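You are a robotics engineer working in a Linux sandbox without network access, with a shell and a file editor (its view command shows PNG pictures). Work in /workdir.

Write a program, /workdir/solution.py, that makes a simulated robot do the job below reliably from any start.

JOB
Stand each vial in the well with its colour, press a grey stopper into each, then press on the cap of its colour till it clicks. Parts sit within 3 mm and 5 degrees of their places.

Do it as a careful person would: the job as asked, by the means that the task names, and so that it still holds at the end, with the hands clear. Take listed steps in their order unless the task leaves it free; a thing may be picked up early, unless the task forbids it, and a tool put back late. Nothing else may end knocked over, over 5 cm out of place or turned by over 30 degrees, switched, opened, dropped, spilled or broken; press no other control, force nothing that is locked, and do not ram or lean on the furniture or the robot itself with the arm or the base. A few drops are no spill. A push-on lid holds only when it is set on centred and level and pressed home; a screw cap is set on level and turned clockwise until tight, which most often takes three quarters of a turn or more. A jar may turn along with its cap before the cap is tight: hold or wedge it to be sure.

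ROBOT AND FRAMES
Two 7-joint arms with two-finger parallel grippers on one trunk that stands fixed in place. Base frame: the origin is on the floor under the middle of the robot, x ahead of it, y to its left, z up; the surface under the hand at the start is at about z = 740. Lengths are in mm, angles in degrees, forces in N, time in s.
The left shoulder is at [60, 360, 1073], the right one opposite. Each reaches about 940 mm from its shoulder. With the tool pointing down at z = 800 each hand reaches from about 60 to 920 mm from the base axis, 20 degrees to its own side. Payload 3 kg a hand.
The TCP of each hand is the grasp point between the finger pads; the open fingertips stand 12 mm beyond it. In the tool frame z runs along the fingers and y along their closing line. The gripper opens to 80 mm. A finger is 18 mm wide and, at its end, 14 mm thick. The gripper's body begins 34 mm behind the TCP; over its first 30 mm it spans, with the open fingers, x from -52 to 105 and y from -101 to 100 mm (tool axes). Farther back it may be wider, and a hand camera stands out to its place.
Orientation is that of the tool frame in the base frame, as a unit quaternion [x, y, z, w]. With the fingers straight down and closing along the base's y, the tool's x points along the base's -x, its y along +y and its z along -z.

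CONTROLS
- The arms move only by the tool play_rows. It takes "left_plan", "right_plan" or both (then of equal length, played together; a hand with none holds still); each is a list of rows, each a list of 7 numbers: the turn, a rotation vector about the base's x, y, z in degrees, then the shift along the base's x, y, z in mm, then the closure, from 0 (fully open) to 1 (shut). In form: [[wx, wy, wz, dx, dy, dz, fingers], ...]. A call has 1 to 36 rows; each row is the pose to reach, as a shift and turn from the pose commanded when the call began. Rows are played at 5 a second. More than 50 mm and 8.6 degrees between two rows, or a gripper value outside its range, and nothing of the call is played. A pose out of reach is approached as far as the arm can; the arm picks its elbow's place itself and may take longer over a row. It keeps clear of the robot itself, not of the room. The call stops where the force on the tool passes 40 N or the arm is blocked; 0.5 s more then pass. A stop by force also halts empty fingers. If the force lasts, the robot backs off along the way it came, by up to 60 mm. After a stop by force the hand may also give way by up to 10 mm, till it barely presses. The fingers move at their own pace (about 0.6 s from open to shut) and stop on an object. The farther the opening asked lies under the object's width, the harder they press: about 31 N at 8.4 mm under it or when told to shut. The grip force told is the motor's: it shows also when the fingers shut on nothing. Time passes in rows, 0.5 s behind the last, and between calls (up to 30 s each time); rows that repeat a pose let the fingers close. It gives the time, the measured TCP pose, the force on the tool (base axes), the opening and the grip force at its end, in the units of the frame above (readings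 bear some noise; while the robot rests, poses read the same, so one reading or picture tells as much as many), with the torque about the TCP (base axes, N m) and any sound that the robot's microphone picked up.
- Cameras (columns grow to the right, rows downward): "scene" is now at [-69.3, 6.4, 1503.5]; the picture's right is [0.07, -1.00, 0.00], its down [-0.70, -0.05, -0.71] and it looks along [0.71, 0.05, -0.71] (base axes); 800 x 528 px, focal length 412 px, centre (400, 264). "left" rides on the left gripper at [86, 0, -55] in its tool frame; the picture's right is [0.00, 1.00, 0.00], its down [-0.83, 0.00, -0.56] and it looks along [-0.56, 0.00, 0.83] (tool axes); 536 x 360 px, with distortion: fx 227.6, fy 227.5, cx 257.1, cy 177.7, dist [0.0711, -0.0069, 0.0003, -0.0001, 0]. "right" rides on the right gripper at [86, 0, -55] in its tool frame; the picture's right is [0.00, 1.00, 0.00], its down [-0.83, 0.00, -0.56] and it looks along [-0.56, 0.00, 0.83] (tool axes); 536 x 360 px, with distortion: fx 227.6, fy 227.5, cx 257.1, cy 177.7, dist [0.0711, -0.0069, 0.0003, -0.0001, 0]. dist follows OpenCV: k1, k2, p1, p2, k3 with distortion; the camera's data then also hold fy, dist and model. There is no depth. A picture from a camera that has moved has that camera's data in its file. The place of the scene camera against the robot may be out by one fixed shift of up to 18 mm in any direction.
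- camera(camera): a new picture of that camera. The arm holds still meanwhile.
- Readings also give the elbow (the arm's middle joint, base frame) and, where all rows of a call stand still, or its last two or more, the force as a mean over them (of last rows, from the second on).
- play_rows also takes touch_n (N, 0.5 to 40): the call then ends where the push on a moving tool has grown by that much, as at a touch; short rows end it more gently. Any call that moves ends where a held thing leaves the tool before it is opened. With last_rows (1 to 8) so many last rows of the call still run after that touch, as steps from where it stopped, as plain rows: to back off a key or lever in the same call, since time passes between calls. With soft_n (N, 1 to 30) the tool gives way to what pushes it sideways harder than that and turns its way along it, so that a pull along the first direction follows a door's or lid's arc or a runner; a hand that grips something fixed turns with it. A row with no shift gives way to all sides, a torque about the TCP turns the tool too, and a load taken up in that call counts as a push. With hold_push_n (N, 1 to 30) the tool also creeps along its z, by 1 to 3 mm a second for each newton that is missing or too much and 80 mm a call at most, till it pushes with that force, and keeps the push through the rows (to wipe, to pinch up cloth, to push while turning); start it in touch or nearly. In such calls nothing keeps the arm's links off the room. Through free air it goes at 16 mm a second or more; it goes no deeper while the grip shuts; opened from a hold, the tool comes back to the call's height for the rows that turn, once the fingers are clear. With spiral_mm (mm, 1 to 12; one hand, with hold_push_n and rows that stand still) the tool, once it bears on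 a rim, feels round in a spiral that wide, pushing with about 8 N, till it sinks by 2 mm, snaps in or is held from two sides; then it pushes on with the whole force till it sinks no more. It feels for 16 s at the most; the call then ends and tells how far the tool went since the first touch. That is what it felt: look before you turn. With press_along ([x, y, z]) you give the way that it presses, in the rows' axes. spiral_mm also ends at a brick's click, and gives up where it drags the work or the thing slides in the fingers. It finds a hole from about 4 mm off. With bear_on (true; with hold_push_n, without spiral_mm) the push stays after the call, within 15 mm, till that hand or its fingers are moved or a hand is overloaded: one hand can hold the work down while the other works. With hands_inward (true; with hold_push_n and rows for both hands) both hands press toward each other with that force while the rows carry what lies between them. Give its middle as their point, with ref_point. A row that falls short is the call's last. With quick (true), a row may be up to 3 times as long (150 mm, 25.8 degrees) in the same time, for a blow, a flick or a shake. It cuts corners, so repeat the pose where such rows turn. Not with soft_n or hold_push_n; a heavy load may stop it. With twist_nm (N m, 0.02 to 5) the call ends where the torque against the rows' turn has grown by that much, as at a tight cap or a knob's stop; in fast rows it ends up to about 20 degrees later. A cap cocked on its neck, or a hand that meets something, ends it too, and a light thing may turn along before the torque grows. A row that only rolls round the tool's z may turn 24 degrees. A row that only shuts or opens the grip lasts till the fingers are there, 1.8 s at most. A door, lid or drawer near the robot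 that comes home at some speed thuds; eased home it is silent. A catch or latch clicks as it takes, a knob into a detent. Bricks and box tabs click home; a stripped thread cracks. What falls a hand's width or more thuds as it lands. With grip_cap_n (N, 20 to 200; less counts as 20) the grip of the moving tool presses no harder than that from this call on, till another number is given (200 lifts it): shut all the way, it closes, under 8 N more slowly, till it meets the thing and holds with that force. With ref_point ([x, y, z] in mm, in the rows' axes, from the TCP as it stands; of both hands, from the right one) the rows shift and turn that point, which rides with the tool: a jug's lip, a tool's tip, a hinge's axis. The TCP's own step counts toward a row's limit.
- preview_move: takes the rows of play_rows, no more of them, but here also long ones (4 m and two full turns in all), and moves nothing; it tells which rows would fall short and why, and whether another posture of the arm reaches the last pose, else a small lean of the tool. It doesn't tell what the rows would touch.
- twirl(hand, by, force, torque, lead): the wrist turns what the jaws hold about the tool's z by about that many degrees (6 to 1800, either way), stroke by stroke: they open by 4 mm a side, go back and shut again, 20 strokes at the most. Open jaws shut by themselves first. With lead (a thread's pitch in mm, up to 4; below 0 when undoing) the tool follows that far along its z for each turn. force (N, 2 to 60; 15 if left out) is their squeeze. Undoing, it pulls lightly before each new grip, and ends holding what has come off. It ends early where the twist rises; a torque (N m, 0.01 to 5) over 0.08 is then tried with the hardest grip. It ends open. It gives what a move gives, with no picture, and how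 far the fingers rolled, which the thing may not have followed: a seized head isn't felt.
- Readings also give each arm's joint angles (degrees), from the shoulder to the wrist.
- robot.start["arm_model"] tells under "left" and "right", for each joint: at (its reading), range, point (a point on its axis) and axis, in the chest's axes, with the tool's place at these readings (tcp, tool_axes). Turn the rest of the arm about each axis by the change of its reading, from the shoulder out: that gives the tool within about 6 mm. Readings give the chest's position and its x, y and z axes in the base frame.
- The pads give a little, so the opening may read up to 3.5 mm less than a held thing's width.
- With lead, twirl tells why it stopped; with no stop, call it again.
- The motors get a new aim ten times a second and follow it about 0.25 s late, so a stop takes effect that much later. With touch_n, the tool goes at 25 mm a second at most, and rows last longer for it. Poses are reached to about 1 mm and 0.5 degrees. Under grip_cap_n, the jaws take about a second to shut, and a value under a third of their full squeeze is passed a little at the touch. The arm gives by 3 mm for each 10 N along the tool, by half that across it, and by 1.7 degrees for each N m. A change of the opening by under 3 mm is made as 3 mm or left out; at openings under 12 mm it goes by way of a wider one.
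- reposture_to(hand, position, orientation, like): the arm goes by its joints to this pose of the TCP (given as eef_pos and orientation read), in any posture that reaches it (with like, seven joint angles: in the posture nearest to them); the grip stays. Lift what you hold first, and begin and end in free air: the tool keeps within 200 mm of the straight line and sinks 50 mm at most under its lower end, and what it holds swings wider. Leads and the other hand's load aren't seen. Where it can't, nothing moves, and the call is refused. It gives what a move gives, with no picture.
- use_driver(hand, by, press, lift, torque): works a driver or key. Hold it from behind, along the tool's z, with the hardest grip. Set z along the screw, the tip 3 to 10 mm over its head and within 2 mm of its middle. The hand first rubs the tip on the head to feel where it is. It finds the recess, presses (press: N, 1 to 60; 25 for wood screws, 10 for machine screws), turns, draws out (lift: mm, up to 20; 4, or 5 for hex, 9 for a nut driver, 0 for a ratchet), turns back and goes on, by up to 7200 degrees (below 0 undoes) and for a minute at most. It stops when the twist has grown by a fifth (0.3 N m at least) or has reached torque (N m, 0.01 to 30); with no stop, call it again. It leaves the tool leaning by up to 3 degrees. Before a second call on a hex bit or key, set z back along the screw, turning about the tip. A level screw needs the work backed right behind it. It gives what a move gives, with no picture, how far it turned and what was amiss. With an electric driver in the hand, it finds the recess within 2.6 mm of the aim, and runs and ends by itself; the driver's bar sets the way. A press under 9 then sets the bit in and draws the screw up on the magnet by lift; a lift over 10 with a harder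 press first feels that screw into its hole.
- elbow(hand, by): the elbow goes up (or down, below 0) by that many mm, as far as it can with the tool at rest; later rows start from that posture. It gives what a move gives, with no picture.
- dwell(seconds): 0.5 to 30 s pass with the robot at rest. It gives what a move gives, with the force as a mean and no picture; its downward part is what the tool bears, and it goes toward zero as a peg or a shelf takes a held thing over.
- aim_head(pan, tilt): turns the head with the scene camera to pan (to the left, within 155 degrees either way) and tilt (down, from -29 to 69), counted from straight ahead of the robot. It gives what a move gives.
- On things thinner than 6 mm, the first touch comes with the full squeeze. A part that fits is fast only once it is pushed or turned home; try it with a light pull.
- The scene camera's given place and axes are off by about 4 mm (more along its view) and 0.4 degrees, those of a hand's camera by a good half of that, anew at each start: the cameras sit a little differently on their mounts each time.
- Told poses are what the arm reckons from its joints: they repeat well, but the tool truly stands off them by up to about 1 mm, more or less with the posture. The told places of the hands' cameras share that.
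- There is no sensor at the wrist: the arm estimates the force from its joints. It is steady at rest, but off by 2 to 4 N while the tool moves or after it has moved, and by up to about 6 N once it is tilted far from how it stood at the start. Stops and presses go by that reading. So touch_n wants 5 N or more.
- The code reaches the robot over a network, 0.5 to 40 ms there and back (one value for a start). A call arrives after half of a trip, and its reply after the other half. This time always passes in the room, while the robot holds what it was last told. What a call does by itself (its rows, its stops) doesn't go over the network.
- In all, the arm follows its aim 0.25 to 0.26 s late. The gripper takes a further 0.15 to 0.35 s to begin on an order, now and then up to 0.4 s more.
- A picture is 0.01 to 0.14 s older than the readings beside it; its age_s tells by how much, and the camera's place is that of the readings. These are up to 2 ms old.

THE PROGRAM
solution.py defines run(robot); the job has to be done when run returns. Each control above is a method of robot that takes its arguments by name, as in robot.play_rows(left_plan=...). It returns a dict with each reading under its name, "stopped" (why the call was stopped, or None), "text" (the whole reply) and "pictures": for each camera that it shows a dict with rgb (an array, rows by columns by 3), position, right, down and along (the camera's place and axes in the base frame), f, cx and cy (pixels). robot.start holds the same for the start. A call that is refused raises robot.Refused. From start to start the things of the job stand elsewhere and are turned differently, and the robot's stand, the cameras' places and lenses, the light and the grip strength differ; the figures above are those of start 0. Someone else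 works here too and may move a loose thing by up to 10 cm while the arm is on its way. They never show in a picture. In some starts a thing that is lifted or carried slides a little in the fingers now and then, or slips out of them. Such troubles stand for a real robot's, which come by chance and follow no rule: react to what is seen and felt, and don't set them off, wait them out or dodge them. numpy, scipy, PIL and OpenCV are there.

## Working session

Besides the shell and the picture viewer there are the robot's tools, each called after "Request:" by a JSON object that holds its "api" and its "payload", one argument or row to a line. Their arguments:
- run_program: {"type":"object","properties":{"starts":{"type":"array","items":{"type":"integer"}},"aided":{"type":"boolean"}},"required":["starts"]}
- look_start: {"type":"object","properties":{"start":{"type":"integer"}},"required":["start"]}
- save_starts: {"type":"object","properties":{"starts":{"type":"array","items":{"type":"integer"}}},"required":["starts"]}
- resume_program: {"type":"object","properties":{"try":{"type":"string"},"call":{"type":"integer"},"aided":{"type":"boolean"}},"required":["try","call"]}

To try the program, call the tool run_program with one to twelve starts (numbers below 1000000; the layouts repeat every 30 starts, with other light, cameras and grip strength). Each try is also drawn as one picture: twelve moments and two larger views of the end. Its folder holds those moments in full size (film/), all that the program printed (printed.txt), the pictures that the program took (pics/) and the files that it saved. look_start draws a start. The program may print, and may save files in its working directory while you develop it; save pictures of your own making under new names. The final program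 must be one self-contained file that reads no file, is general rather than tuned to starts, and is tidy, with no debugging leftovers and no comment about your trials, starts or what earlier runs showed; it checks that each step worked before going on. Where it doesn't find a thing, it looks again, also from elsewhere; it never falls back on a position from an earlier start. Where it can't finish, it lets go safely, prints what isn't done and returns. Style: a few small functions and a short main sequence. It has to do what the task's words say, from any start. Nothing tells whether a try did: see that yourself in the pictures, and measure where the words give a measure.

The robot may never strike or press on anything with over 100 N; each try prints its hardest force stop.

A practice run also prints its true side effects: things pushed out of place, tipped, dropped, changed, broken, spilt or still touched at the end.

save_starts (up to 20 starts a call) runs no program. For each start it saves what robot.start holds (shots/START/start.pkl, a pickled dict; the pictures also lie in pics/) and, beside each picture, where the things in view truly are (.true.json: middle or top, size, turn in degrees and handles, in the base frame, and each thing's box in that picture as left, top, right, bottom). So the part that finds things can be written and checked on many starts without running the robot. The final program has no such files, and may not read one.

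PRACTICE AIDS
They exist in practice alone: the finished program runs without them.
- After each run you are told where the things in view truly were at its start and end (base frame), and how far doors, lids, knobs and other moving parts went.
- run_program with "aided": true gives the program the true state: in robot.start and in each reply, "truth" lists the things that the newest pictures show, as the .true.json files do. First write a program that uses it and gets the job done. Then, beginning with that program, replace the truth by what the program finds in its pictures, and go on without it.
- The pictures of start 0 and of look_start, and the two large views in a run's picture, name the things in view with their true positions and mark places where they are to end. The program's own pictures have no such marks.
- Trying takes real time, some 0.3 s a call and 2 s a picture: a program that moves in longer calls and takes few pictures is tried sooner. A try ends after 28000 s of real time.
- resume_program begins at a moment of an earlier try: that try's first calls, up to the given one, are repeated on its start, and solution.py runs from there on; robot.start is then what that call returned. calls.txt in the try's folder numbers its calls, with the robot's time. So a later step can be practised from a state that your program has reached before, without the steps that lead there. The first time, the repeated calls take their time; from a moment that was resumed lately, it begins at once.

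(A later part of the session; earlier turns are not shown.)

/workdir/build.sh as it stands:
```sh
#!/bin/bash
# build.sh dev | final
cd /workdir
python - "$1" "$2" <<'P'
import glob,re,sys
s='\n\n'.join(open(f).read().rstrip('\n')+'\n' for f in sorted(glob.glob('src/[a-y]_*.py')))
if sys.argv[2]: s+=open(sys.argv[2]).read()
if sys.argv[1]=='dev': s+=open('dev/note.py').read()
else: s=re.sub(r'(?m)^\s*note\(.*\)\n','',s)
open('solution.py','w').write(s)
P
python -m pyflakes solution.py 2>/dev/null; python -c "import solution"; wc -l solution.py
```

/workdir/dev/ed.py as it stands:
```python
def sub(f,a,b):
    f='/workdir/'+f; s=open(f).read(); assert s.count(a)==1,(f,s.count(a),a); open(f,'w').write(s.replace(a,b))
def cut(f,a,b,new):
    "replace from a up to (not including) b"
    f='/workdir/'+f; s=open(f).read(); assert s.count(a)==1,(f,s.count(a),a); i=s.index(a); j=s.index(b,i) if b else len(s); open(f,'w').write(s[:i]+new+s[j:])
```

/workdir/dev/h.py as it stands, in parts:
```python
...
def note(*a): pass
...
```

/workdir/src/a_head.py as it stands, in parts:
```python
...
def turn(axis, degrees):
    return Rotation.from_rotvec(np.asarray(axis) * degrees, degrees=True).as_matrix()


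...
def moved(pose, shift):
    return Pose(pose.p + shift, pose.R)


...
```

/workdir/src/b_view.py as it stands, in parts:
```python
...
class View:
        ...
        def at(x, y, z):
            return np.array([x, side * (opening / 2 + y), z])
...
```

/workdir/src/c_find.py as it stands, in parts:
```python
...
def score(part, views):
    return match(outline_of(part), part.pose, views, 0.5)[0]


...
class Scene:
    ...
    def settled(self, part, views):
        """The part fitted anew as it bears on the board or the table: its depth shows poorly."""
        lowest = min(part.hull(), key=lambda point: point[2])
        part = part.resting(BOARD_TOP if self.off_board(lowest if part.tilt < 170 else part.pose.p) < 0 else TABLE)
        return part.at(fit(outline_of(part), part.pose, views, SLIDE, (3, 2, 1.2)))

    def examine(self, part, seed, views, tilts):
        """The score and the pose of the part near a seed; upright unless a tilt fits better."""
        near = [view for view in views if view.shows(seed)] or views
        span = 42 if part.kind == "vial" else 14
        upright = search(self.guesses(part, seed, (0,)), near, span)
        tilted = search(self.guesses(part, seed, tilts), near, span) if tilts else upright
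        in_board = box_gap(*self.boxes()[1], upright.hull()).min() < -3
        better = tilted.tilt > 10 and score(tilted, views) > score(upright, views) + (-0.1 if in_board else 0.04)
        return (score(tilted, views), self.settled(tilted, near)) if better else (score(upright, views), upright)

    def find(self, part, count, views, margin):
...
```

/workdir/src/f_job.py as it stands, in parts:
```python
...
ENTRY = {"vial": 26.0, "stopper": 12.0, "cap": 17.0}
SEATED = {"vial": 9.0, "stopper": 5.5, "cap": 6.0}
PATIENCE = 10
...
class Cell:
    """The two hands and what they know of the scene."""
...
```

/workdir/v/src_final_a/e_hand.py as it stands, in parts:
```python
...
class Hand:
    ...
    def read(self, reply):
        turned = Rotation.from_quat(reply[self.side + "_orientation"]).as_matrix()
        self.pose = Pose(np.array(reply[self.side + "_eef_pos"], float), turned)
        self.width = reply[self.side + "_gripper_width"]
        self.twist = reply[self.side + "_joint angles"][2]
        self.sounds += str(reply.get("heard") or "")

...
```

```bash
cd /workdir && cat > /tmp/e4.py <<'EOF'
exec(open('dev/ed.py').read())
sub('src/c_find.py','''        better = tilted.tilt > 10 and score(tilted, views) > score(upright, views) + (-0.1 if in_board else 0.04)
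        return (score(tilted, views), self.settled(tilted, near)) if better else (score(upright, views), upright)
''','''        if tilted.tilt > 10 and score(tilted, views) > score(upright, views) + (-0.1 if in_board else 0.04):
            return score(tilted, views), self.settled(tilted, near) if part.kind == "stopper" else tilted
        return score(upright, views), upright
''')
sub('src/c_find.py','"""The part fitted anew as it bears on the board or the table: its depth shows poorly."""','"""A small part, whose depth shows poorly, fitted anew as it bears on the board or the table."""')
sub('src/f_job.py','SEATED = {"vial": 9.0, "stopper": 5.5, "cap": 6.0}','SEATED = {"vial": 9.0, "stopper": 5.5, "cap": 3.0}')
EOF
python3 /tmp/e4.py; cat > dev/exp4.py <<'EOF'

_aim = Cell.aim; _seen = set(); _rng = np.random.default_rng(int(time.time() * 1000) % 100000)
def _bad_aim(self, view, kind, colour):
    seat = _aim(self, view, kind, colour)
    if kind != "vial" and (kind, colour) not in _seen:
        _seen.add((kind, colour))
        err = turn(Z, _rng.uniform(0, 360))[:, 0] * {"red": 1.5, "green": 2.5, "blue": 3.7}[colour]
        note("inject", kind, colour, err)
        return seat.at(moved(seat.pose, err))
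    return seat
Cell.aim = _bad_aim
EOF
./build.sh dev dev/exp4.py
```

```text
1389 solution.pyTraceback (most recent call last):
  File "<string>", line 1, in <module>
    import solution
  File "/workdir/solution.py", line 1330, in <module>
    _aim = Cell.aim; _seen = set(); _rng = np.random.default_rng(int(time.time() * 1000) % 100000)
                                                                     ^^^^
NameError: name 'time' is not defined. Did you forget to import 'time'?
```

Request:
{"api": "run_program", "payload": {
  "starts": [4211,4216,3014,3027],
  "aided": true
}}

```text
start 4211: the program crashed; ended at 0 s after 0 calls; force stops 0; side effects: none; picture: runs/024_start4211/film.png
truly, at the start (base frame, mm): capping block middle [619.0, 34.0, 763.0], turned -96.0 degrees; red label vial middle [739.0, 155.0, 796.0], turned -60.0 degrees; green label vial middle [638.0, 371.0, 796.0], turned -87.0 degrees; blue label vial middle [744.0, 368.0, 796.0], turned 134.0 degrees; vial stopper middle [581.0, -192.0, 755.0], turned 23.0 degrees; vial stopper middle [658.0, -342.0, 755.0], turned -27.0 degrees; vial stopper middle [572.0, -336.0, 755.0], turned 101.0 degrees; red vial cap middle [738.0, -213.0, 755.0], turned 55.0 degrees; green vial cap middle [745.0, -22.0, 756.0], turned 121.0 degrees; blue vial cap middle [611.0, -271.0, 756.0], turned 156.0 degrees; vial kit board middle [619.0, 34.0, 744.0], turned -96.0 degrees
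truly, at the end (base frame, mm): capping block middle [619.0, 34.0, 763.0], turned -96.0 degrees; red label vial middle [739.0, 155.0, 796.0], turned -60.0 degrees; green label vial middle [638.0, 371.0, 796.0], turned -87.0 degrees; blue label vial middle [744.0, 368.0, 796.0], turned 134.0 degrees; vial stopper middle [581.0, -192.0, 755.0], turned 23.0 degrees; vial stopper middle [658.0, -342.0, 755.0], turned -27.0 degrees; vial stopper middle [572.0, -336.0, 755.0], turned 101.0 degrees; red vial cap middle [738.0, -213.0, 755.0], turned 55.0 degrees; green vial cap middle [745.0, -22.0, 756.0], turned 121.0 degrees; blue vial cap middle [611.0, -271.0, 756.0], turned 156.0 degrees; vial kit board middle [619.0, 34.0, 744.0], turned -96.0 degrees
Traceback (most recent call last):
  File "solution.py", line 1330, in <module>
    _aim = Cell.aim; _seen = set(); _rng = np.random.default_rng(int(time.time() * 1000) % 100000)
                                                                     ^^^^
NameError: name 'time' is not defined. Did you forget to import 'time'?

start 4216: the program crashed; ended at 0 s after 0 calls; force stops 0; side effects: none; picture: runs/024_start4216/film.png
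truly, at the start (base frame, mm): capping block middle [748.0, -52.0, 763.0], turned 89.0 degrees; red label vial middle [845.0, -81.0, 796.0], turned -85.0 degrees; green label vial middle [701.0, 253.0, 796.0], turned 25.0 degrees; blue label vial middle [855.0, 246.0, 796.0], turned 144.0 degrees; vial stopper middle [681.0, -363.0, 755.0], turned -112.0 degrees; vial stopper middle [869.0, -332.0, 752.0], turned -98.0 degrees; vial stopper middle [740.0, -346.0, 755.0], turned 107.0 degrees; red vial cap middle [764.0, -412.0, 756.0], turned -12.0 degrees; green vial cap middle [729.0, -209.0, 756.0], turned -87.0 degrees; blue vial cap middle [853.0, -268.0, 756.0], turned -73.0 degrees; vial kit board middle [739.0, -35.0, 744.0], turned -93.0 degrees
truly, at the end (base frame, mm): capping block middle [748.0, -52.0, 763.0], turned 89.0 degrees; red label vial middle [845.0, -81.0, 796.0], turned -85.0 degrees; green label vial middle [701.0, 253.0, 796.0], turned 25.0 degrees; blue label vial middle [855.0, 246.0, 796.0], turned 144.0 degrees; vial stopper middle [681.0, -363.0, 755.0], turned -112.0 degrees; vial stopper middle [869.0, -332.0, 752.0], turned -98.0 degrees; vial stopper middle [740.0, -346.0, 755.0], turned 107.0 degrees; red vial cap middle [764.0, -412.0, 756.0], turned -12.0 degrees; green vial cap middle [729.0, -209.0, 756.0], turned -87.0 degrees; blue vial cap middle [853.0, -268.0, 756.0], turned -73.0 degrees; vial kit board middle [739.0, -35.0, 744.0], turned -93.0 degrees
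Traceback (most recent call last):
  File "solution.py", line 1330, in <module>
    _aim = Cell.aim; _seen = set(); _rng = np.random.default_rng(int(time.time() * 1000) % 100000)
                                                                     ^^^^
NameError: name 'time' is not defined. Did you forget to import 'time'?

start 3014: the program crashed; ended at 0 s after 0 calls; force stops 0; side effects: none; picture: runs/024_start3014/film.png
truly, at the start (base frame, mm): capping block middle [731.0, 15.0, 763.0], turned -89.0 degrees; red label vial middle [845.0, 17.0, 796.0], turned 82.0 degrees; green label vial middle [673.0, 357.0, 796.0], turned 171.0 degrees; blue label vial middle [811.0, 247.0, 796.0], turned -71.0 degrees; vial stopper middle [806.0, -369.0, 752.0], turned -4.0 degrees; vial stopper middle [726.0, -251.0, 755.0], turned 134.0 degrees; vial stopper middle [837.0, -236.0, 755.0], turned -2.0 degrees; red vial cap middle [691.0, -354.0, 756.0], turned -32.0 degrees; green vial cap middle [820.0, -78.0, 756.0], turned 25.0 degrees; blue vial cap middle [792.0, -305.0, 756.0], turned 39.0 degrees; vial kit board middle [731.0, 15.0, 744.0], turned -89.0 degrees
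truly, at the end (base frame, mm): capping block middle [731.0, 15.0, 763.0], turned -89.0 degrees; red label vial middle [845.0, 17.0, 796.0], turned 82.0 degrees; green label vial middle [673.0, 357.0, 796.0], turned 171.0 degrees; blue label vial middle [811.0, 247.0, 796.0], turned -71.0 degrees; vial stopper middle [806.0, -369.0, 752.0], turned -4.0 degrees; vial stopper middle [726.0, -251.0, 755.0], turned 134.0 degrees; vial stopper middle [837.0, -236.0, 755.0], turned -2.0 degrees; red vial cap middle [691.0, -354.0, 756.0], turned -32.0 degrees; green vial cap middle [820.0, -78.0, 756.0], turned 25.0 degrees; blue vial cap middle [792.0, -305.0, 756.0], turned 39.0 degrees; vial kit board middle [731.0, 15.0, 744.0], turned -89.0 degrees
Traceback (most recent call last):
  File "solution.py", line 1330, in <module>
    _aim = Cell.aim; _seen = set(); _rng = np.random.default_rng(int(time.time() * 1000) % 100000)
                                                                     ^^^^
NameError: name 'time' is not defined. Did you forget to import 'time'?

start 3027: the program crashed; ended at 0 s after 0 calls; force stops 0; side effects: none; picture: runs/024_start3027/film.png
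truly, at the start (base frame, mm): capping block middle [697.0, 57.0, 763.0], turned -120.0 degrees; red label vial middle [754.0, 244.0, 796.0], turned 15.0 degrees; green label vial middle [620.0, 282.0, 796.0], turned 46.0 degrees; blue label vial middle [599.0, 370.0, 796.0], turned -70.0 degrees; vial stopper middle [608.0, -166.0, 755.0], turned -67.0 degrees; vial stopper middle [570.0, -347.0, 752.0], turned -114.0 degrees; vial stopper middle [595.0, -282.0, 755.0], turned 80.0 degrees; red vial cap middle [675.0, -296.0, 756.0], turned -43.0 degrees; green vial cap middle [776.0, -120.0, 753.0], turned -82.0 degrees; blue vial cap middle [672.0, -202.0, 756.0], turned -89.0 degrees; vial kit board middle [622.0, 39.0, 744.0], turned -89.0 degrees
truly, at the end (base frame, mm): capping block middle [697.0, 57.0, 763.0], turned -120.0 degrees; red label vial middle [754.0, 244.0, 796.0], turned 15.0 degrees; green label vial middle [620.0, 282.0, 796.0], turned 46.0 degrees; blue label vial middle [599.0, 370.0, 796.0], turned -70.0 degrees; vial stopper middle [608.0, -166.0, 755.0], turned -67.0 degrees; vial stopper middle [570.0, -347.0, 752.0], turned -114.0 degrees; vial stopper middle [595.0, -282.0, 755.0], turned 80.0 degrees; red vial cap middle [675.0, -296.0, 756.0], turned -43.0 degrees; green vial cap middle [776.0, -120.0, 753.0], turned -82.0 degrees; blue vial cap middle [672.0, -202.0, 756.0], turned -89.0 degrees; vial kit board middle [622.0, 39.0, 744.0], turned -89.0 degrees
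Traceback (most recent call last):
  File "solution.py", line 1330, in <module>
    _aim = Cell.aim; _seen = set(); _rng = np.random.default_rng(int(time.time() * 1000) % 100000)
                                                                     ^^^^
NameError: name 'time' is not defined. Did you forget to import 'time'?
```

```bash
cd /workdir && sed -i '1i import time' dev/exp4.py && ./build.sh dev dev/exp4.py && echo ok
```

```text
1390 solution.py
ok
```

Request:
{"api": "run_program", "payload": {
  "starts": [4211,4216,3014,3027],
  "aided": true
}}

```text
start 4211: the program ran to its end; ended at 370 s after 180 calls; force stops 0; side effects: none; picture: runs/025_start4211/film.png
truly, at the start (base frame, mm): capping block middle [619.0, 34.0, 763.0], turned -96.0 degrees; red label vial middle [739.0, 155.0, 796.0], turned -60.0 degrees; green label vial middle [638.0, 371.0, 796.0], turned -87.0 degrees; blue label vial middle [744.0, 368.0, 796.0], turned 134.0 degrees; vial stopper middle [581.0, -192.0, 755.0], turned 23.0 degrees; vial stopper middle [658.0, -342.0, 755.0], turned -27.0 degrees; vial stopper middle [572.0, -336.0, 755.0], turned 101.0 degrees; red vial cap middle [738.0, -213.0, 755.0], turned 55.0 degrees; green vial cap middle [745.0, -22.0, 756.0], turned 121.0 degrees; blue vial cap middle [611.0, -271.0, 756.0], turned 156.0 degrees; vial kit board middle [619.0, 34.0, 744.0], turned -96.0 degrees
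truly, at the end (base frame, mm): capping block middle [619.0, 34.0, 763.0], turned -96.0 degrees; red label vial middle [627.0, 112.0, 802.0], turned -60.0 degrees; green label vial middle [619.0, 35.0, 802.0], turned -81.0 degrees; blue label vial middle [612.0, -43.0, 802.0], turned 141.0 degrees; vial stopper middle [612.0, -43.0, 847.0], turned 28.0 degrees; vial stopper middle [627.0, 112.0, 847.0], turned -25.0 degrees; vial stopper middle [619.0, 35.0, 847.0], turned 107.0 degrees; red vial cap middle [627.0, 112.0, 849.0], turned -166.0 degrees; green vial cap middle [619.0, 35.0, 849.0], turned 120.0 degrees; blue vial cap middle [612.0, -43.0, 849.0], turned 157.0 degrees
370 END

start 4216: the program ran to its end; ended at 384 s after 184 calls; force stops 0; side effects: none; picture: runs/025_start4216/film.png
truly, at the start (base frame, mm): capping block middle [748.0, -52.0, 763.0], turned 89.0 degrees; red label vial middle [845.0, -81.0, 796.0], turned -85.0 degrees; green label vial middle [701.0, 253.0, 796.0], turned 25.0 degrees; blue label vial middle [855.0, 246.0, 796.0], turned 144.0 degrees; vial stopper middle [681.0, -363.0, 755.0], turned -112.0 degrees; vial stopper middle [869.0, -332.0, 752.0], turned -98.0 degrees; vial stopper middle [740.0, -346.0, 755.0], turned 107.0 degrees; red vial cap middle [764.0, -412.0, 756.0], turned -12.0 degrees; green vial cap middle [729.0, -209.0, 756.0], turned -87.0 degrees; blue vial cap middle [853.0, -268.0, 756.0], turned -73.0 degrees; vial kit board middle [739.0, -35.0, 744.0], turned -93.0 degrees
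truly, at the end (base frame, mm): capping block middle [748.0, -52.0, 763.0], turned 89.0 degrees; red label vial middle [747.0, -130.0, 802.0], turned -14.0 degrees; green label vial middle [748.0, -52.0, 802.0], turned 69.0 degrees; blue label vial middle [750.0, 26.0, 802.0], turned 143.0 degrees; vial stopper middle [748.0, -52.0, 847.0], turned -116.0 degrees; vial stopper middle [747.0, -130.0, 847.0], turned 105.0 degrees; red vial cap middle [747.0, -130.0, 849.0], turned -13.0 degrees; green vial cap middle [748.0, -52.0, 849.0], turned -87.0 degrees; blue vial cap middle [750.0, 26.0, 849.0], turned -73.0 degrees
384 END

start 3014: the program ran to its end; ended at 399 s after 195 calls; force stops 0; side effects: none; picture: runs/025_start3014/film.png
truly, at the start (base frame, mm): capping block middle [731.0, 15.0, 763.0], turned -89.0 degrees; red label vial middle [845.0, 17.0, 796.0], turned 82.0 degrees; green label vial middle [673.0, 357.0, 796.0], turned 171.0 degrees; blue label vial middle [811.0, 247.0, 796.0], turned -71.0 degrees; vial stopper middle [806.0, -369.0, 752.0], turned -4.0 degrees; vial stopper middle [726.0, -251.0, 755.0], turned 134.0 degrees; vial stopper middle [837.0, -236.0, 755.0], turned -2.0 degrees; red vial cap middle [691.0, -354.0, 756.0], turned -32.0 degrees; green vial cap middle [820.0, -78.0, 756.0], turned 25.0 degrees; blue vial cap middle [792.0, -305.0, 756.0], turned 39.0 degrees; vial kit board middle [731.0, 15.0, 744.0], turned -89.0 degrees
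truly, at the end (base frame, mm): capping block middle [731.0, 16.0, 763.0], turned -89.0 degrees; red label vial middle [729.0, 93.0, 802.0], turned 85.0 degrees; green label vial middle [732.0, 16.0, 802.0], turned 172.0 degrees; blue label vial middle [733.0, -62.0, 802.0], turned -88.0 degrees; red vial cap middle [729.0, 93.0, 849.0], turned -91.0 degrees; green vial cap middle [732.0, 16.0, 849.0], turned 24.0 degrees; blue vial cap middle [733.0, -62.0, 849.0], turned 36.0 degrees
95 Looking again: the red vial is no longer where it was.
399 END

start 3027: the program ran to its end; ended at 414 s after 204 calls; force stops 0; side effects: none; picture: runs/025_start3027/film.png
truly, at the start (base frame, mm): capping block middle [697.0, 57.0, 763.0], turned -120.0 degrees; red label vial middle [754.0, 244.0, 796.0], turned 15.0 degrees; green label vial middle [620.0, 282.0, 796.0], turned 46.0 degrees; blue label vial middle [599.0, 370.0, 796.0], turned -70.0 degrees; vial stopper middle [608.0, -166.0, 755.0], turned -67.0 degrees; vial stopper middle [570.0, -347.0, 752.0], turned -114.0 degrees; vial stopper middle [595.0, -282.0, 755.0], turned 80.0 degrees; red vial cap middle [675.0, -296.0, 756.0], turned -43.0 degrees; green vial cap middle [776.0, -120.0, 753.0], turned -82.0 degrees; blue vial cap middle [672.0, -202.0, 756.0], turned -89.0 degrees; vial kit board middle [622.0, 39.0, 744.0], turned -89.0 degrees
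truly, at the end (base frame, mm): capping block middle [697.0, 57.0, 763.0], turned -120.0 degrees; red label vial middle [737.0, 125.0, 802.0], turned 14.0 degrees; green label vial middle [697.0, 58.0, 802.0], turned 47.0 degrees; blue label vial middle [657.0, -9.0, 802.0], turned -70.0 degrees; vial stopper middle [737.0, 125.0, 847.0], turned -66.0 degrees; vial stopper middle [697.0, 58.0, 847.0], turned -128.0 degrees; red vial cap middle [737.0, 125.0, 849.0], turned 124.0 degrees; green vial cap middle [697.0, 58.0, 849.0], turned 44.0 degrees; blue vial cap middle [657.0, -9.0, 849.0], turned -89.0 degrees
277 Looking again: the fingers met something on their way to the red cap.
414 END
```

```bash
cd /workdir && for d in runs/025_*; do echo $d; grep -E "^[0-9]+ (inject|insert (grey stopper|.* cap))|spiral|snap" $d/notes.txt | awk '/inject/{printf "\n  %s %s: ",$3,$4; next} /insert/{for(i=1;i<=NF;i++) if($i=="left") v=$(i+1); if(v!=p) printf "%s ",v; p=v; next} /spiral/{printf "spiral "} /snap/{printf "snap "}'; echo; done; grep -E "close grey stopper.* t[1-9]" runs/025_*/notes.txt | cut -c6-150; grep -B8 "PRINT Looking" runs/025_start3027/notes.txt | cut -c1-150; grep -B6 -A12 "PRINT Looking" runs/025_start3014/notes.txt | grep -v " play " | cut -c1-150
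```

```text
runs/025_start3014

  ('stopper', 'blue',: 7.7 spiral 2.2 snap 
  ('stopper', 'green',: 1.3 snap 
  ('stopper', 'red',: 8.3 spiral 2.0 snap 
  ('cap', 'blue',: 9.8 spiral snap -2.1 
  ('cap', 'green',: -1.1 snap 
  ('cap', 'red',: snap -2.1 
runs/025_start3027

  ('stopper', 'red',: 1.9 snap 
  ('stopper', 'blue',: 6.7 spiral 0.3 snap 
  ('stopper', 'green',: 1.7 snap 
  ('cap', 'blue',: 8.7 spiral -0.6 snap 
  ('cap', 'red',: snap 
  ('cap', 'green',: 9.9 spiral 0.4 snap 
runs/025_start4211

  ('stopper', 'blue',: 7.7 spiral 2.6 snap 
  ('stopper', 'red',: 3.8 snap 
  ('stopper', 'green',: 2.1 snap 
  ('cap', 'green',: 10.1 spiral 11.2 -0.7 snap 
  ('cap', 'blue',: 10.3 spiral -0.1 snap 
  ('cap', 'red',: 5.0 spiral snap -1.3 
runs/025_start4216

  ('stopper', 'red',: 2.3 snap 
  ('stopper', 'green',: 7.6 spiral 2.0 snap 
  ('stopper', 'blue',: 7.9 spiral 8.6 3.0 snap 
  ('cap', 'red',: -0.9 snap 
  ('cap', 'green',: -0.8 snap 
  ('cap', 'blue',: 10.4 spiral 10.6 snap -2.3 
025_start3014/notes.txt:217 close grey stopper [ 805.8 -368.8  752.1] t54>-94 err [-0.2  0.2  0.1] t61 moved [-0.5  0.7  0. ] 0.88 views 2
025_start3027/notes.txt:170 close grey stopper [ 569.9 -346.9  752.2] t57>-94 err [-0.1  0.1  0.2] t62 moved [-0.8  0.7 -1. ] 0.82 views 2
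025_start4216/notes.txt:182 close grey stopper [ 869.2 -331.9  752. ] t52>-1 err [ 0.2  0.1 -0. ] t61 moved [-1.5  0.3 -0. ] 0.86 views 2
266 play r n23 [662.6 -10.5 876.3] l1 y0 w0.0 off[ 0.   0.3 -0.1] F[-0.3 -0.3  0.4] j[33 38 -3 92  2 49 29] {'touch_n': 26, 'last_rows': 2} snap 
266 play r n1 [662.5 -10.8 896.2] l1 y0 w0.0 off[-0.1 -0.3  0.2] F[ 1.3 -1.3  0. ] j[33 37 -3 92  2 51 29]   
270 play r n17 [ 677.  -298.   887.9] l20 y105 w53.1 off[ 0.  -0.1 -0.1] F[ 0.2 -1.6  0.3] j[ -18   30   21  108   12   50 -112]   
270 look #26
270 close red cap [ 675.3 -295.4  756.5] t0>0 err [-0.7  0.6  0.5] t0 moved [-1.3  1.4  0. ] 0.89 views 1
270 plan red cap right w40 pitch 20 cost 6.8 grasp [ 675.6 -296.6  767. ] l20 y105 goal [736.9 124.7 850.5] t0
272 play r n2 [ 675.3 -296.6  887.5] l20 y105 w53.1 off[-0.3 -0.  -0.5] F[ 0.8 -1.9  0.1] j[ -18   30   21  108   12   49 -112]   
277 play r n25 [ 676.6 -296.6  773.5] l20 y105 w53.3 off[ 1.  -0.   6.5] F[ 0.8 -1.5  3.2] j[ -16   43   19  106   10   39 -114] {'touch_n': 9}  stopp
277 PRINT Looking again: the fingers met something on their way to the red cap.
95 look #14
95 close red vial [839.7  65.4 795.8] t54>171 err [10.7 -0.6 -0.2] t0 moved [-5.7 49.  -0.2] 0.20 views 2
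95 found red vial [ 722.5 -525.4  792.2] t47>-86 err [-106.5 -591.4   -3.8] t0 0.22
95 found red vial [1035.6 -343.1  758.3] t102>-59 err [ 206.6 -409.1  -37.7] t0 0.20
95 found red vial [ 949.4 -461.7  755.6] t103>-86 err [ 120.4 -527.7  -40.4] t0 0.19
95 found red vial [ 959.9 -548.9  789.2] t65>60 err [ 130.9 -614.9   -6.8] t0 0.10
95 PRINT Looking again: the red vial is no longer where it was.
101 look #15
101 look #16
101 look #17
101 look #18
101 look #19
101 look #20
101 found red cap [ 691.4 -353.3  756.5] t0>0 err [0.4 0.7 0.5] t0 0.92
101 found green cap [ 646.8 -169.1  756.5] t0>0 err [ 0.8 -0.1  0.5] t0 0.91
101 found blue cap [ 792.4 -305.4  756.5] t0>0 err [ 0.4 -0.4  0.5] t0 0.89
101 found red vial [828.8  64.5 796. ] t0>0 err [-0.2 -1.5  0. ] t0 0.66
```

```bash
cd /workdir && grep -A40 "PRINT Looking" runs/025_start3027/notes.txt | grep -E "red cap" | cut -c1-150 | head -4; ./build.sh final; awk 'length>120' solution.py; grep -c "note(" solution.py; diff v/final_a.py solution.py; cp solution.py v/final_b.py
```

```text
277 PRINT Looking again: the fingers met something on their way to the red cap.
285 found red cap [ 624.  -286.2  756.5] t0>0 err [ 1.  -0.2  0.5] t0 0.93
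297 close red cap [ 623.  -286.1  756.5] t0>0 err [ 0.  -0.1  0.5] t0 moved [-1.   0.1  0. ] 0.89 views 1
297 plan red cap right w40 pitch -20 cost 7.5 grasp [ 624.2 -285.8  767. ] l20 y15 goal [737.7 123.7 850.5] t0
1318 solution.py
0
23c23,24
< HUE = dict(zip(COLOURS, 2.1 * np.eye(3) - 0.7), dark=-np.ones(3) / 3, any=np.zeros(3))
---
> # Weights of red, green and blue that bring out an edge; grey is lighter than the board, less warm than the table.
> HUE = dict(zip(COLOURS, 2.1 * np.eye(3) - 0.7), grey=np.array([-1.85, 0.25, 2.35]), dark=-np.ones(3) / 3, any=0 * X)
34a36
> STOPPERED = tuple((radius, height + 45.5) for radius, height in FLANGE)
251c253
< def stopper_outline(_, eye):
---
> def stopper_outline(hue, eye):
253c255
<     plug = lathed(PLUG, eye, "any", 20, creases=True)
---
>     plug = lathed(PLUG, eye, hue, 20, creases=True)
259c261
<     return np.vstack([lathed(FLANGE, eye, "any", 32, creases=True), plug])
---
>     return np.vstack([lathed(FLANGE, eye, hue, 32, creases=True), plug])
262c264
< def vial_outline(colour, eye):
---
> def vial_outline(colour, eye, top=LIP):
268c270
<     end = circle(radius - 1, foot + 1, spokes(20), -spokes(20), "any") if eye[2] < foot else lathed(LIP, eye, "any", 20)
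---
>     end = circle(radius - 1, foot + 1, spokes(20), -spokes(20), "any") if eye[2] < foot else lathed(top, eye, "any", 20)
493c495,497
<     return partial(OUTLINES[part.kind], part.colour)
---
>     """A part's outline. A stopper's grey stands out only down on the board or the table."""
>     raised = part.kind == "stopper" and part.pose.p[2] > BLOCK_TOP
>     return partial(OUTLINES[part.kind], "any" if raised else part.colour)
601a606,611
>     def settled(self, part, views):
>         """A small part, whose depth shows poorly, fitted anew as it bears on the board or the table."""
>         lowest = min(part.hull(), key=lambda point: point[2])
>         part = part.resting(BOARD_TOP if self.off_board(lowest if part.tilt < 170 else part.pose.p) < 0 else TABLE)
>         return part.at(fit(outline_of(part), part.pose, views, SLIDE, (3, 2, 1.2)))
> 
609,610c619,621
<         better = tilted.tilt > 10 and score(tilted, views) > score(upright, views) + (-0.1 if in_board else 0.04)
<         return (score(tilted, views), tilted) if better else (score(upright, views), upright)
---
>         if tilted.tilt > 10 and score(tilted, views) > score(upright, views) + (-0.1 if in_board else 0.04):
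>             return score(tilted, views), self.settled(tilted, near) if part.kind == "stopper" else tilted
>         return score(upright, views), upright
991c1002
< SEATED = {"vial": 9.0, "stopper": 5.5, "cap": 6.0}
---
> SEATED = {"vial": 9.0, "stopper": 5.5, "cap": 3.0}
1092,1093c1103,1105
<         seen = vial.at(fit(outline_of(vial), vial.pose, [view], SLIDE, (3, 2, 1.2, 1)))
<         return score(seen, [view]), seen.pose.p - vial.pose.p
---
>         outline = partial(vial_outline, colour, top=STOPPERED if ("stopper", colour) in self.scene.fitted else LIP)
>         seen = fit(outline, vial.pose, [view], SLIDE, (3, 2, 1.2, 1))
>         return match(outline, seen, [view], 0.5)[0], seen.p - vial.pose.p
```

Request:
{"api": "run_program", "payload": {
  "starts": [6005,6007,6015,6022,6024,6026,6016,6019,6028,6014,6025,6011]
}}

```text
start 6005: the program ran to its end; ended at 357 s after 180 calls; force stops 0; side effects: none; picture: runs/026_start6005/film.png
truly, at the start (base frame, mm): capping block middle [623.0, 142.0, 763.0], turned 95.0 degrees; red label vial middle [748.0, -8.0, 796.0], turned -17.0 degrees; green label vial middle [592.0, 419.0, 796.0], turned -114.0 degrees; blue label vial middle [702.0, 362.0, 796.0], turned 74.0 degrees; vial stopper middle [573.0, -67.0, 755.0], turned 109.0 degrees; vial stopper middle [637.0, -166.0, 755.0], turned 0.0 degrees; vial stopper middle [710.0, -280.0, 755.0], turned -174.0 degrees; red vial cap middle [615.0, -228.0, 756.0], turned -81.0 degrees; green vial cap middle [742.0, 86.0, 756.0], turned 45.0 degrees; blue vial cap middle [692.0, -159.0, 756.0], turned 15.0 degrees; vial kit board middle [614.0, 87.0, 744.0], turned -93.0 degrees
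truly, at the end (base frame, mm): capping block middle [624.0, 142.0, 763.0], turned 95.0 degrees; red label vial middle [630.0, 64.0, 802.0], turned -16.0 degrees; green label vial middle [624.0, 142.0, 802.0], turned -113.0 degrees; blue label vial middle [617.0, 220.0, 802.0], turned 74.0 degrees; vial stopper middle [617.0, 220.0, 847.0], turned 3.0 degrees; vial stopper middle [624.0, 142.0, 847.0], turned -172.0 degrees; red vial cap middle [630.0, 64.0, 849.0], turned -76.0 degrees; green vial cap middle [624.0, 142.0, 849.0], turned 30.0 degrees; blue vial cap middle [617.0, 220.0, 849.0], turned -45.0 degrees
Looking again: the red cap slipped out of the fingers.

start 6007: the program ran to its end; ended at 299 s after 157 calls; force stops 0; side effects: none; picture: runs/026_start6007/film.png
truly, at the start (base frame, mm): capping block middle [690.0, 69.0, 763.0], turned -94.0 degrees; red label vial middle [817.0, 228.0, 796.0], turned 79.0 degrees; green label vial middle [673.0, 312.0, 796.0], turned 179.0 degrees; blue label vial middle [805.0, 418.0, 796.0], turned -7.0 degrees; vial stopper middle [721.0, -255.0, 755.0], turned 100.0 degrees; vial stopper middle [647.0, -268.0, 755.0], turned -54.0 degrees; vial stopper middle [776.0, -169.0, 755.0], turned 88.0 degrees; red vial cap middle [792.0, -299.0, 756.0], turned -31.0 degrees; green vial cap middle [795.0, 13.0, 756.0], turned 49.0 degrees; blue vial cap middle [718.0, -175.0, 756.0], turned -94.0 degrees; vial kit board middle [690.0, 69.0, 744.0], turned -94.0 degrees
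truly, at the end (base frame, mm): capping block middle [691.0, 70.0, 763.0], turned -94.0 degrees; red label vial middle [696.0, 148.0, 802.0], turned 80.0 degrees; green label vial middle [691.0, 70.0, 802.0], turned 179.0 degrees; blue label vial middle [685.0, -8.0, 802.0], turned -7.0 degrees; vial stopper middle [691.0, 70.0, 847.0], turned 100.0 degrees; red vial cap middle [696.0, 148.0, 849.0], turned -121.0 degrees; green vial cap middle [691.0, 70.0, 849.0], turned 79.0 degrees; blue vial cap middle [685.0, -8.0, 849.0], turned -95.0 degrees

start 6015: the program ran to its end; ended at 305 s after 153 calls; force stops 0; side effects: none; picture: runs/026_start6015/film.png
truly, at the start (base frame, mm): capping block middle [637.0, -23.0, 763.0], turned 124.0 degrees; red label vial middle [657.0, 223.0, 796.0], turned -68.0 degrees; green label vial middle [596.0, 393.0, 796.0], turned -59.0 degrees; blue label vial middle [732.0, 323.0, 796.0], turned -30.0 degrees; vial stopper middle [634.0, -237.0, 755.0], turned 96.0 degrees; vial stopper middle [645.0, -323.0, 755.0], turned 44.0 degrees; vial stopper middle [584.0, -319.0, 755.0], turned -4.0 degrees; red vial cap middle [724.0, -262.0, 756.0], turned -66.0 degrees; green vial cap middle [764.0, 160.0, 756.0], turned 88.0 degrees; blue vial cap middle [686.0, -204.0, 756.0], turned -89.0 degrees; vial kit board middle [639.0, 37.0, 744.0], turned -89.0 degrees
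truly, at the end (base frame, mm): capping block middle [637.0, -23.0, 763.0], turned 124.0 degrees; red label vial middle [681.0, -87.0, 802.0], turned -67.0 degrees; green label vial middle [637.0, -23.0, 802.0], turned -58.0 degrees; blue label vial middle [594.0, 42.0, 802.0], turned -29.0 degrees; vial stopper middle [681.0, -87.0, 847.0], turned 96.0 degrees; vial stopper middle [637.0, -23.0, 847.0], turned 44.0 degrees; vial stopper middle [594.0, 42.0, 847.0], turned -4.0 degrees; red vial cap middle [681.0, -87.0, 849.0], turned -66.0 degrees; green vial cap middle [637.0, -23.0, 849.0], turned 89.0 degrees; blue vial cap middle [594.0, 42.0, 849.0], turned -75.0 degrees

start 6022: the program ran to its end; ended at 371 s after 206 calls; force stops 0; side effects: none; picture: runs/026_start6022/film.png
truly, at the start (base frame, mm): capping block middle [645.0, 26.0, 763.0], turned -149.0 degrees; red label vial middle [761.0, 187.0, 796.0], turned 63.0 degrees; green label vial middle [581.0, 207.0, 796.0], turned -166.0 degrees; blue label vial middle [739.0, 340.0, 796.0], turned -120.0 degrees; vial stopper middle [634.0, -237.0, 755.0], turned -180.0 degrees; vial stopper middle [637.0, -334.0, 755.0], turned 166.0 degrees; vial stopper middle [575.0, -156.0, 755.0], turned 130.0 degrees; red vial cap middle [755.0, -326.0, 756.0], turned 78.0 degrees; green vial cap middle [776.0, -102.0, 755.0], turned -89.0 degrees; blue vial cap middle [721.0, -246.0, 756.0], turned 136.0 degrees; vial kit board middle [631.0, 22.0, 744.0], turned -89.0 degrees
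truly, at the end (base frame, mm): capping block middle [645.0, 26.0, 763.0], turned -149.0 degrees; red label vial middle [713.0, 66.0, 802.0], turned 63.0 degrees; green label vial middle [646.0, 26.0, 802.0], turned -171.0 degrees; blue label vial middle [578.0, -14.0, 802.0], turned -120.0 degrees; vial stopper middle [646.0, 26.0, 847.0], turned -173.0 degrees; vial stopper middle [713.0, 66.0, 847.0], turned 131.0 degrees; red vial cap middle [712.0, 66.0, 850.0], turned 75.0 degrees; green vial cap middle [646.0, 26.0, 849.0], turned 49.0 degrees; blue vial cap middle [578.0, -14.0, 849.0], turned 136.0 degrees
Looking again: the grey stopper slipped out of the fingers.
Looking again: the fingers did not close on the red cap.

start 6024: the program ran to its end; ended at 339 s after 173 calls; force stops 0; side effects: none; picture: runs/026_start6024/film.png
truly, at the start (base frame, mm): capping block middle [675.0, 75.0, 763.0], turned -90.0 degrees; red label vial middle [800.0, 146.0, 796.0], turned -166.0 degrees; green label vial middle [618.0, 402.0, 796.0], turned 75.0 degrees; blue label vial middle [814.0, 417.0, 796.0], turned 15.0 degrees; vial stopper middle [698.0, -161.0, 755.0], turned 108.0 degrees; vial stopper middle [658.0, -87.0, 755.0], turned -33.0 degrees; vial stopper middle [624.0, -257.0, 755.0], turned -136.0 degrees; red vial cap middle [699.0, -314.0, 754.0], turned 142.0 degrees; green vial cap middle [791.0, 28.0, 756.0], turned 10.0 degrees; blue vial cap middle [777.0, -171.0, 756.0], turned -17.0 degrees; vial kit board middle [675.0, 75.0, 744.0], turned -90.0 degrees
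truly, at the end (base frame, mm): capping block middle [675.0, 75.0, 763.0], turned -90.0 degrees; red label vial middle [675.0, 154.0, 802.0], turned -166.0 degrees; green label vial middle [675.0, 75.0, 802.0], turned 76.0 degrees; blue label vial middle [676.0, -3.0, 802.0], turned 17.0 degrees; vial stopper middle [675.0, 75.0, 847.0], turned -30.0 degrees; vial stopper middle [675.0, 154.0, 847.0], turned 59.0 degrees; red vial cap middle [675.0, 154.0, 849.0], turned 77.0 degrees; green vial cap middle [675.0, 75.0, 849.0], turned 24.0 degrees; blue vial cap middle [676.0, -3.0, 849.0], turned -16.0 degrees

start 6026: the program ran to its end; ended at 304 s after 156 calls; force stops 0; side effects: none; picture: runs/026_start6026/film.png
truly, at the start (base frame, mm): capping block middle [693.0, -124.0, 763.0], turned -50.0 degrees; red label vial middle [762.0, 61.0, 796.0], turned -126.0 degrees; green label vial middle [647.0, 143.0, 796.0], turned 57.0 degrees; blue label vial middle [744.0, 238.0, 796.0], turned 23.0 degrees; vial stopper middle [708.0, -452.0, 755.0], turned -170.0 degrees; vial stopper middle [703.0, -384.0, 755.0], turned 179.0 degrees; vial stopper middle [794.0, -357.0, 755.0], turned 165.0 degrees; red vial cap middle [776.0, -447.0, 756.0], turned -55.0 degrees; green vial cap middle [750.0, -285.0, 756.0], turned 2.0 degrees; blue vial cap middle [647.0, -283.0, 756.0], turned -5.0 degrees; vial kit board middle [679.0, -109.0, 744.0], turned -91.0 degrees
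truly, at the end (base frame, mm): capping block middle [694.0, -123.0, 763.0], turned -50.0 degrees; red label vial middle [643.0, -64.0, 802.0], turned -127.0 degrees; green label vial middle [693.0, -123.0, 802.0], turned 58.0 degrees; blue label vial middle [744.0, -183.0, 802.0], turned 68.0 degrees; vial stopper middle [744.0, -183.0, 847.0], turned -170.0 degrees; vial stopper middle [643.0, -64.0, 847.0], turned 177.0 degrees; vial stopper middle [693.0, -123.0, 847.0], turned 165.0 degrees; red vial cap middle [643.0, -64.0, 849.0], turned -55.0 degrees; green vial cap middle [693.0, -123.0, 849.0], turned 1.0 degrees; blue vial cap middle [744.0, -182.0, 850.0], turned -4.0 degrees

start 6016: the program ran to its end; ended at 317 s after 174 calls; force stops 0; side effects: none; picture: runs/026_start6016/film.png
truly, at the start (base frame, mm): capping block middle [748.0, -52.0, 763.0], turned 89.0 degrees; red label vial middle [845.0, -81.0, 796.0], turned -85.0 degrees; green label vial middle [701.0, 253.0, 796.0], turned 25.0 degrees; blue label vial middle [855.0, 246.0, 796.0], turned 144.0 degrees; vial stopper middle [681.0, -363.0, 755.0], turned -112.0 degrees; vial stopper middle [869.0, -332.0, 752.0], turned -98.0 degrees; vial stopper middle [740.0, -346.0, 755.0], turned 107.0 degrees; red vial cap middle [764.0, -412.0, 756.0], turned -12.0 degrees; green vial cap middle [729.0, -209.0, 756.0], turned -87.0 degrees; blue vial cap middle [853.0, -269.0, 756.0], turned -73.0 degrees; vial kit board middle [739.0, -35.0, 744.0], turned -93.0 degrees
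truly, at the end (base frame, mm): capping block middle [748.0, -52.0, 763.0], turned 89.0 degrees; red label vial middle [747.0, -130.0, 802.0], turned -10.0 degrees; green label vial middle [748.0, -52.0, 802.0], turned 70.0 degrees; blue label vial middle [750.0, 25.0, 802.0], turned 133.0 degrees; vial stopper middle [748.0, -52.0, 847.0], turned -112.0 degrees; vial stopper middle [747.0, -130.0, 847.0], turned 107.0 degrees; red vial cap middle [747.0, -130.0, 849.0], turned -13.0 degrees; green vial cap middle [748.0, -52.0, 849.0], turned -88.0 degrees; blue vial cap middle [750.0, 25.0, 849.0], turned -73.0 degrees

start 6019: the program ran to its end; ended at 493 s after 255 calls; force stops 0; side effects: none; picture: runs/026_start6019/film.png
truly, at the start (base frame, mm): capping block middle [681.0, 56.0, 763.0], turned 161.0 degrees; red label vial middle [870.0, 195.0, 785.0], turned -108.0 degrees; green label vial middle [642.0, 208.0, 796.0], turned 124.0 degrees; blue label vial middle [893.0, 347.0, 764.0], turned -90.0 degrees; vial stopper middle [616.0, -130.0, 755.0], turned 127.0 degrees; vial stopper middle [723.0, -365.0, 750.0], turned -155.0 degrees; vial stopper middle [823.0, -220.0, 751.0], turned 83.0 degrees; red vial cap middle [638.0, -342.0, 756.0], turned 94.0 degrees; green vial cap middle [782.0, -88.0, 756.0], turned -52.0 degrees; blue vial cap middle [756.0, -213.0, 756.0], turned -114.0 degrees; vial kit board middle [675.0, 25.0, 744.0], turned -90.0 degrees
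truly, at the end (base frame, mm): capping block middle [681.0, 56.0, 763.0], turned 161.0 degrees; red label vial middle [755.0, 31.0, 802.0], turned 166.0 degrees; green label vial middle [681.0, 56.0, 802.0], turned 123.0 degrees; blue label vial middle [608.0, 81.0, 802.0], turned -167.0 degrees; vial stopper middle [681.0, 56.0, 847.0], turned 127.0 degrees; vial stopper middle [608.0, 81.0, 847.0], turned -160.0 degrees; red vial cap middle [755.0, 31.0, 849.0], turned -2.0 degrees; green vial cap middle [681.0, 56.0, 849.0], turned -52.0 degrees; blue vial cap middle [608.0, 81.0, 849.0], turned -114.0 degrees
Looking again: the red vial slipped out of the fingers.

start 6028: the program ran to its end; ended at 345 s after 183 calls; force stops 0; side effects: none; picture: runs/026_start6028/film.png
truly, at the start (base frame, mm): capping block middle [720.0, -125.0, 763.0], turned -168.0 degrees; red label vial middle [755.0, 107.0, 796.0], turned 44.0 degrees; green label vial middle [758.0, 297.0, 796.0], turned -8.0 degrees; blue label vial middle [621.0, 264.0, 796.0], turned 173.0 degrees; vial stopper middle [631.0, -396.0, 755.0], turned -95.0 degrees; vial stopper middle [629.0, -328.0, 755.0], turned 149.0 degrees; vial stopper middle [822.0, -297.0, 751.0], turned -49.0 degrees; red vial cap middle [793.0, -377.0, 756.0], turned -65.0 degrees; green vial cap middle [728.0, -19.0, 756.0], turned 120.0 degrees; blue vial cap middle [785.0, -452.0, 756.0], turned -146.0 degrees; vial kit board middle [675.0, -75.0, 744.0], turned -90.0 degrees
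truly, at the end (base frame, mm): capping block middle [720.0, -125.0, 763.0], turned -168.0 degrees; red label vial middle [796.0, -108.0, 802.0], turned 105.0 degrees; green label vial middle [721.0, -125.0, 802.0], turned 11.0 degrees; blue label vial middle [644.0, -140.0, 802.0], turned 175.0 degrees; vial stopper middle [721.0, -125.0, 847.0], turned -91.0 degrees; vial stopper middle [644.0, -140.0, 847.0], turned 147.0 degrees; vial stopper middle [796.0, -108.0, 847.0], turned 10.0 degrees; red vial cap middle [796.0, -108.0, 849.0], turned -65.0 degrees; green vial cap middle [721.0, -125.0, 849.0], turned 135.0 degrees; blue vial cap middle [644.0, -140.0, 849.0], turned -146.0 degrees
Looking again: the grey stopper slipped out of the fingers.

start 6014: the program ran to its end; ended at 344 s after 177 calls; force stops 0; side effects: none; picture: runs/026_start6014/film.png
truly, at the start (base frame, mm): capping block middle [731.0, 16.0, 763.0], turned -89.0 degrees; red label vial middle [845.0, 17.0, 796.0], turned 82.0 degrees; green label vial middle [673.0, 357.0, 796.0], turned 171.0 degrees; blue label vial middle [811.0, 248.0, 796.0], turned -71.0 degrees; vial stopper middle [806.0, -368.0, 752.0], turned -4.0 degrees; vial stopper middle [726.0, -251.0, 755.0], turned 134.0 degrees; vial stopper middle [838.0, -236.0, 755.0], turned -2.0 degrees; red vial cap middle [691.0, -354.0, 756.0], turned -32.0 degrees; green vial cap middle [820.0, -78.0, 756.0], turned 25.0 degrees; blue vial cap middle [792.0, -305.0, 756.0], turned 39.0 degrees; vial kit board middle [731.0, 16.0, 744.0], turned -89.0 degrees
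truly, at the end (base frame, mm): capping block middle [731.0, 16.0, 763.0], turned -89.0 degrees; red label vial middle [729.0, 94.0, 802.0], turned 22.0 degrees; green label vial middle [732.0, 16.0, 802.0], turned 170.0 degrees; blue label vial middle [733.0, -62.0, 802.0], turned -87.0 degrees; vial stopper middle [729.0, 94.0, 847.0], turned -70.0 degrees; vial stopper middle [732.0, 16.0, 847.0], turned -2.0 degrees; red vial cap middle [729.0, 94.0, 849.0], turned -91.0 degrees; green vial cap middle [732.0, 16.0, 849.0], turned 26.0 degrees; blue vial cap middle [733.0, -62.0, 849.0], turned 38.0 degrees

start 6025: the program ran to its end; ended at 380 s after 196 calls; force stops 0; side effects: none; picture: runs/026_start6025/film.png
truly, at the start (base frame, mm): capping block middle [613.0, 78.0, 763.0], turned 0.0 degrees; red label vial middle [748.0, -17.0, 796.0], turned -99.0 degrees; green label vial middle [636.0, 263.0, 796.0], turned -84.0 degrees; blue label vial middle [575.0, 350.0, 796.0], turned 163.0 degrees; vial stopper middle [684.0, -247.0, 755.0], turned 149.0 degrees; vial stopper middle [582.0, -394.0, 752.0], turned 70.0 degrees; vial stopper middle [614.0, -319.0, 755.0], turned -78.0 degrees; red vial cap middle [760.0, -301.0, 754.0], turned 41.0 degrees; green vial cap middle [630.0, -138.0, 756.0], turned -67.0 degrees; blue vial cap middle [679.0, -394.0, 756.0], turned 45.0 degrees; vial kit board middle [616.0, -9.0, 744.0], turned -91.0 degrees; vial leaflet middle [933.0, -17.0, 873.0], turned -87.0 degrees
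truly, at the end (base frame, mm): capping block middle [613.0, 78.0, 763.0], turned 0.0 degrees; red label vial middle [536.0, 78.0, 802.0], turned -99.0 degrees; green label vial middle [613.0, 77.0, 802.0], turned -87.0 degrees; blue label vial middle [691.0, 78.0, 802.0], turned 164.0 degrees; vial stopper middle [613.0, 77.0, 847.0], turned 146.0 degrees; vial stopper middle [536.0, 78.0, 847.0], turned -79.0 degrees; red vial cap middle [536.0, 78.0, 849.0], turned 45.0 degrees; green vial cap middle [613.0, 77.0, 849.0], turned -67.0 degrees; blue vial cap middle [691.0, 78.0, 849.0], turned 137.0 degrees

start 6011: the program ran to its end; ended at 317 s after 168 calls; force stops 0; side effects: none; picture: runs/026_start6011/film.png
truly, at the start (base frame, mm): capping block middle [619.0, 34.0, 763.0], turned -96.0 degrees; red label vial middle [739.0, 155.0, 796.0], turned -60.0 degrees; green label vial middle [638.0, 371.0, 796.0], turned -87.0 degrees; blue label vial middle [744.0, 368.0, 796.0], turned 134.0 degrees; vial stopper middle [581.0, -192.0, 755.0], turned 23.0 degrees; vial stopper middle [658.0, -342.0, 755.0], turned -27.0 degrees; vial stopper middle [572.0, -336.0, 755.0], turned 101.0 degrees; red vial cap middle [738.0, -213.0, 755.0], turned 55.0 degrees; green vial cap middle [745.0, -22.0, 756.0], turned 121.0 degrees; blue vial cap middle [611.0, -271.0, 756.0], turned 156.0 degrees; vial kit board middle [619.0, 34.0, 744.0], turned -96.0 degrees
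truly, at the end (base frame, mm): capping block middle [619.0, 34.0, 763.0], turned -96.0 degrees; red label vial middle [628.0, 112.0, 802.0], turned -60.0 degrees; green label vial middle [620.0, 35.0, 802.0], turned -87.0 degrees; blue label vial middle [612.0, -43.0, 802.0], turned 134.0 degrees; vial stopper middle [612.0, -43.0, 847.0], turned 23.0 degrees; vial stopper middle [628.0, 112.0, 847.0], turned -26.0 degrees; vial stopper middle [620.0, 35.0, 847.0], turned 101.0 degrees; red vial cap middle [628.0, 112.0, 849.0], turned -167.0 degrees; green vial cap middle [620.0, 35.0, 849.0], turned 122.0 degrees; blue vial cap middle [612.0, -43.0, 849.0], turned 156.0 degrees
```

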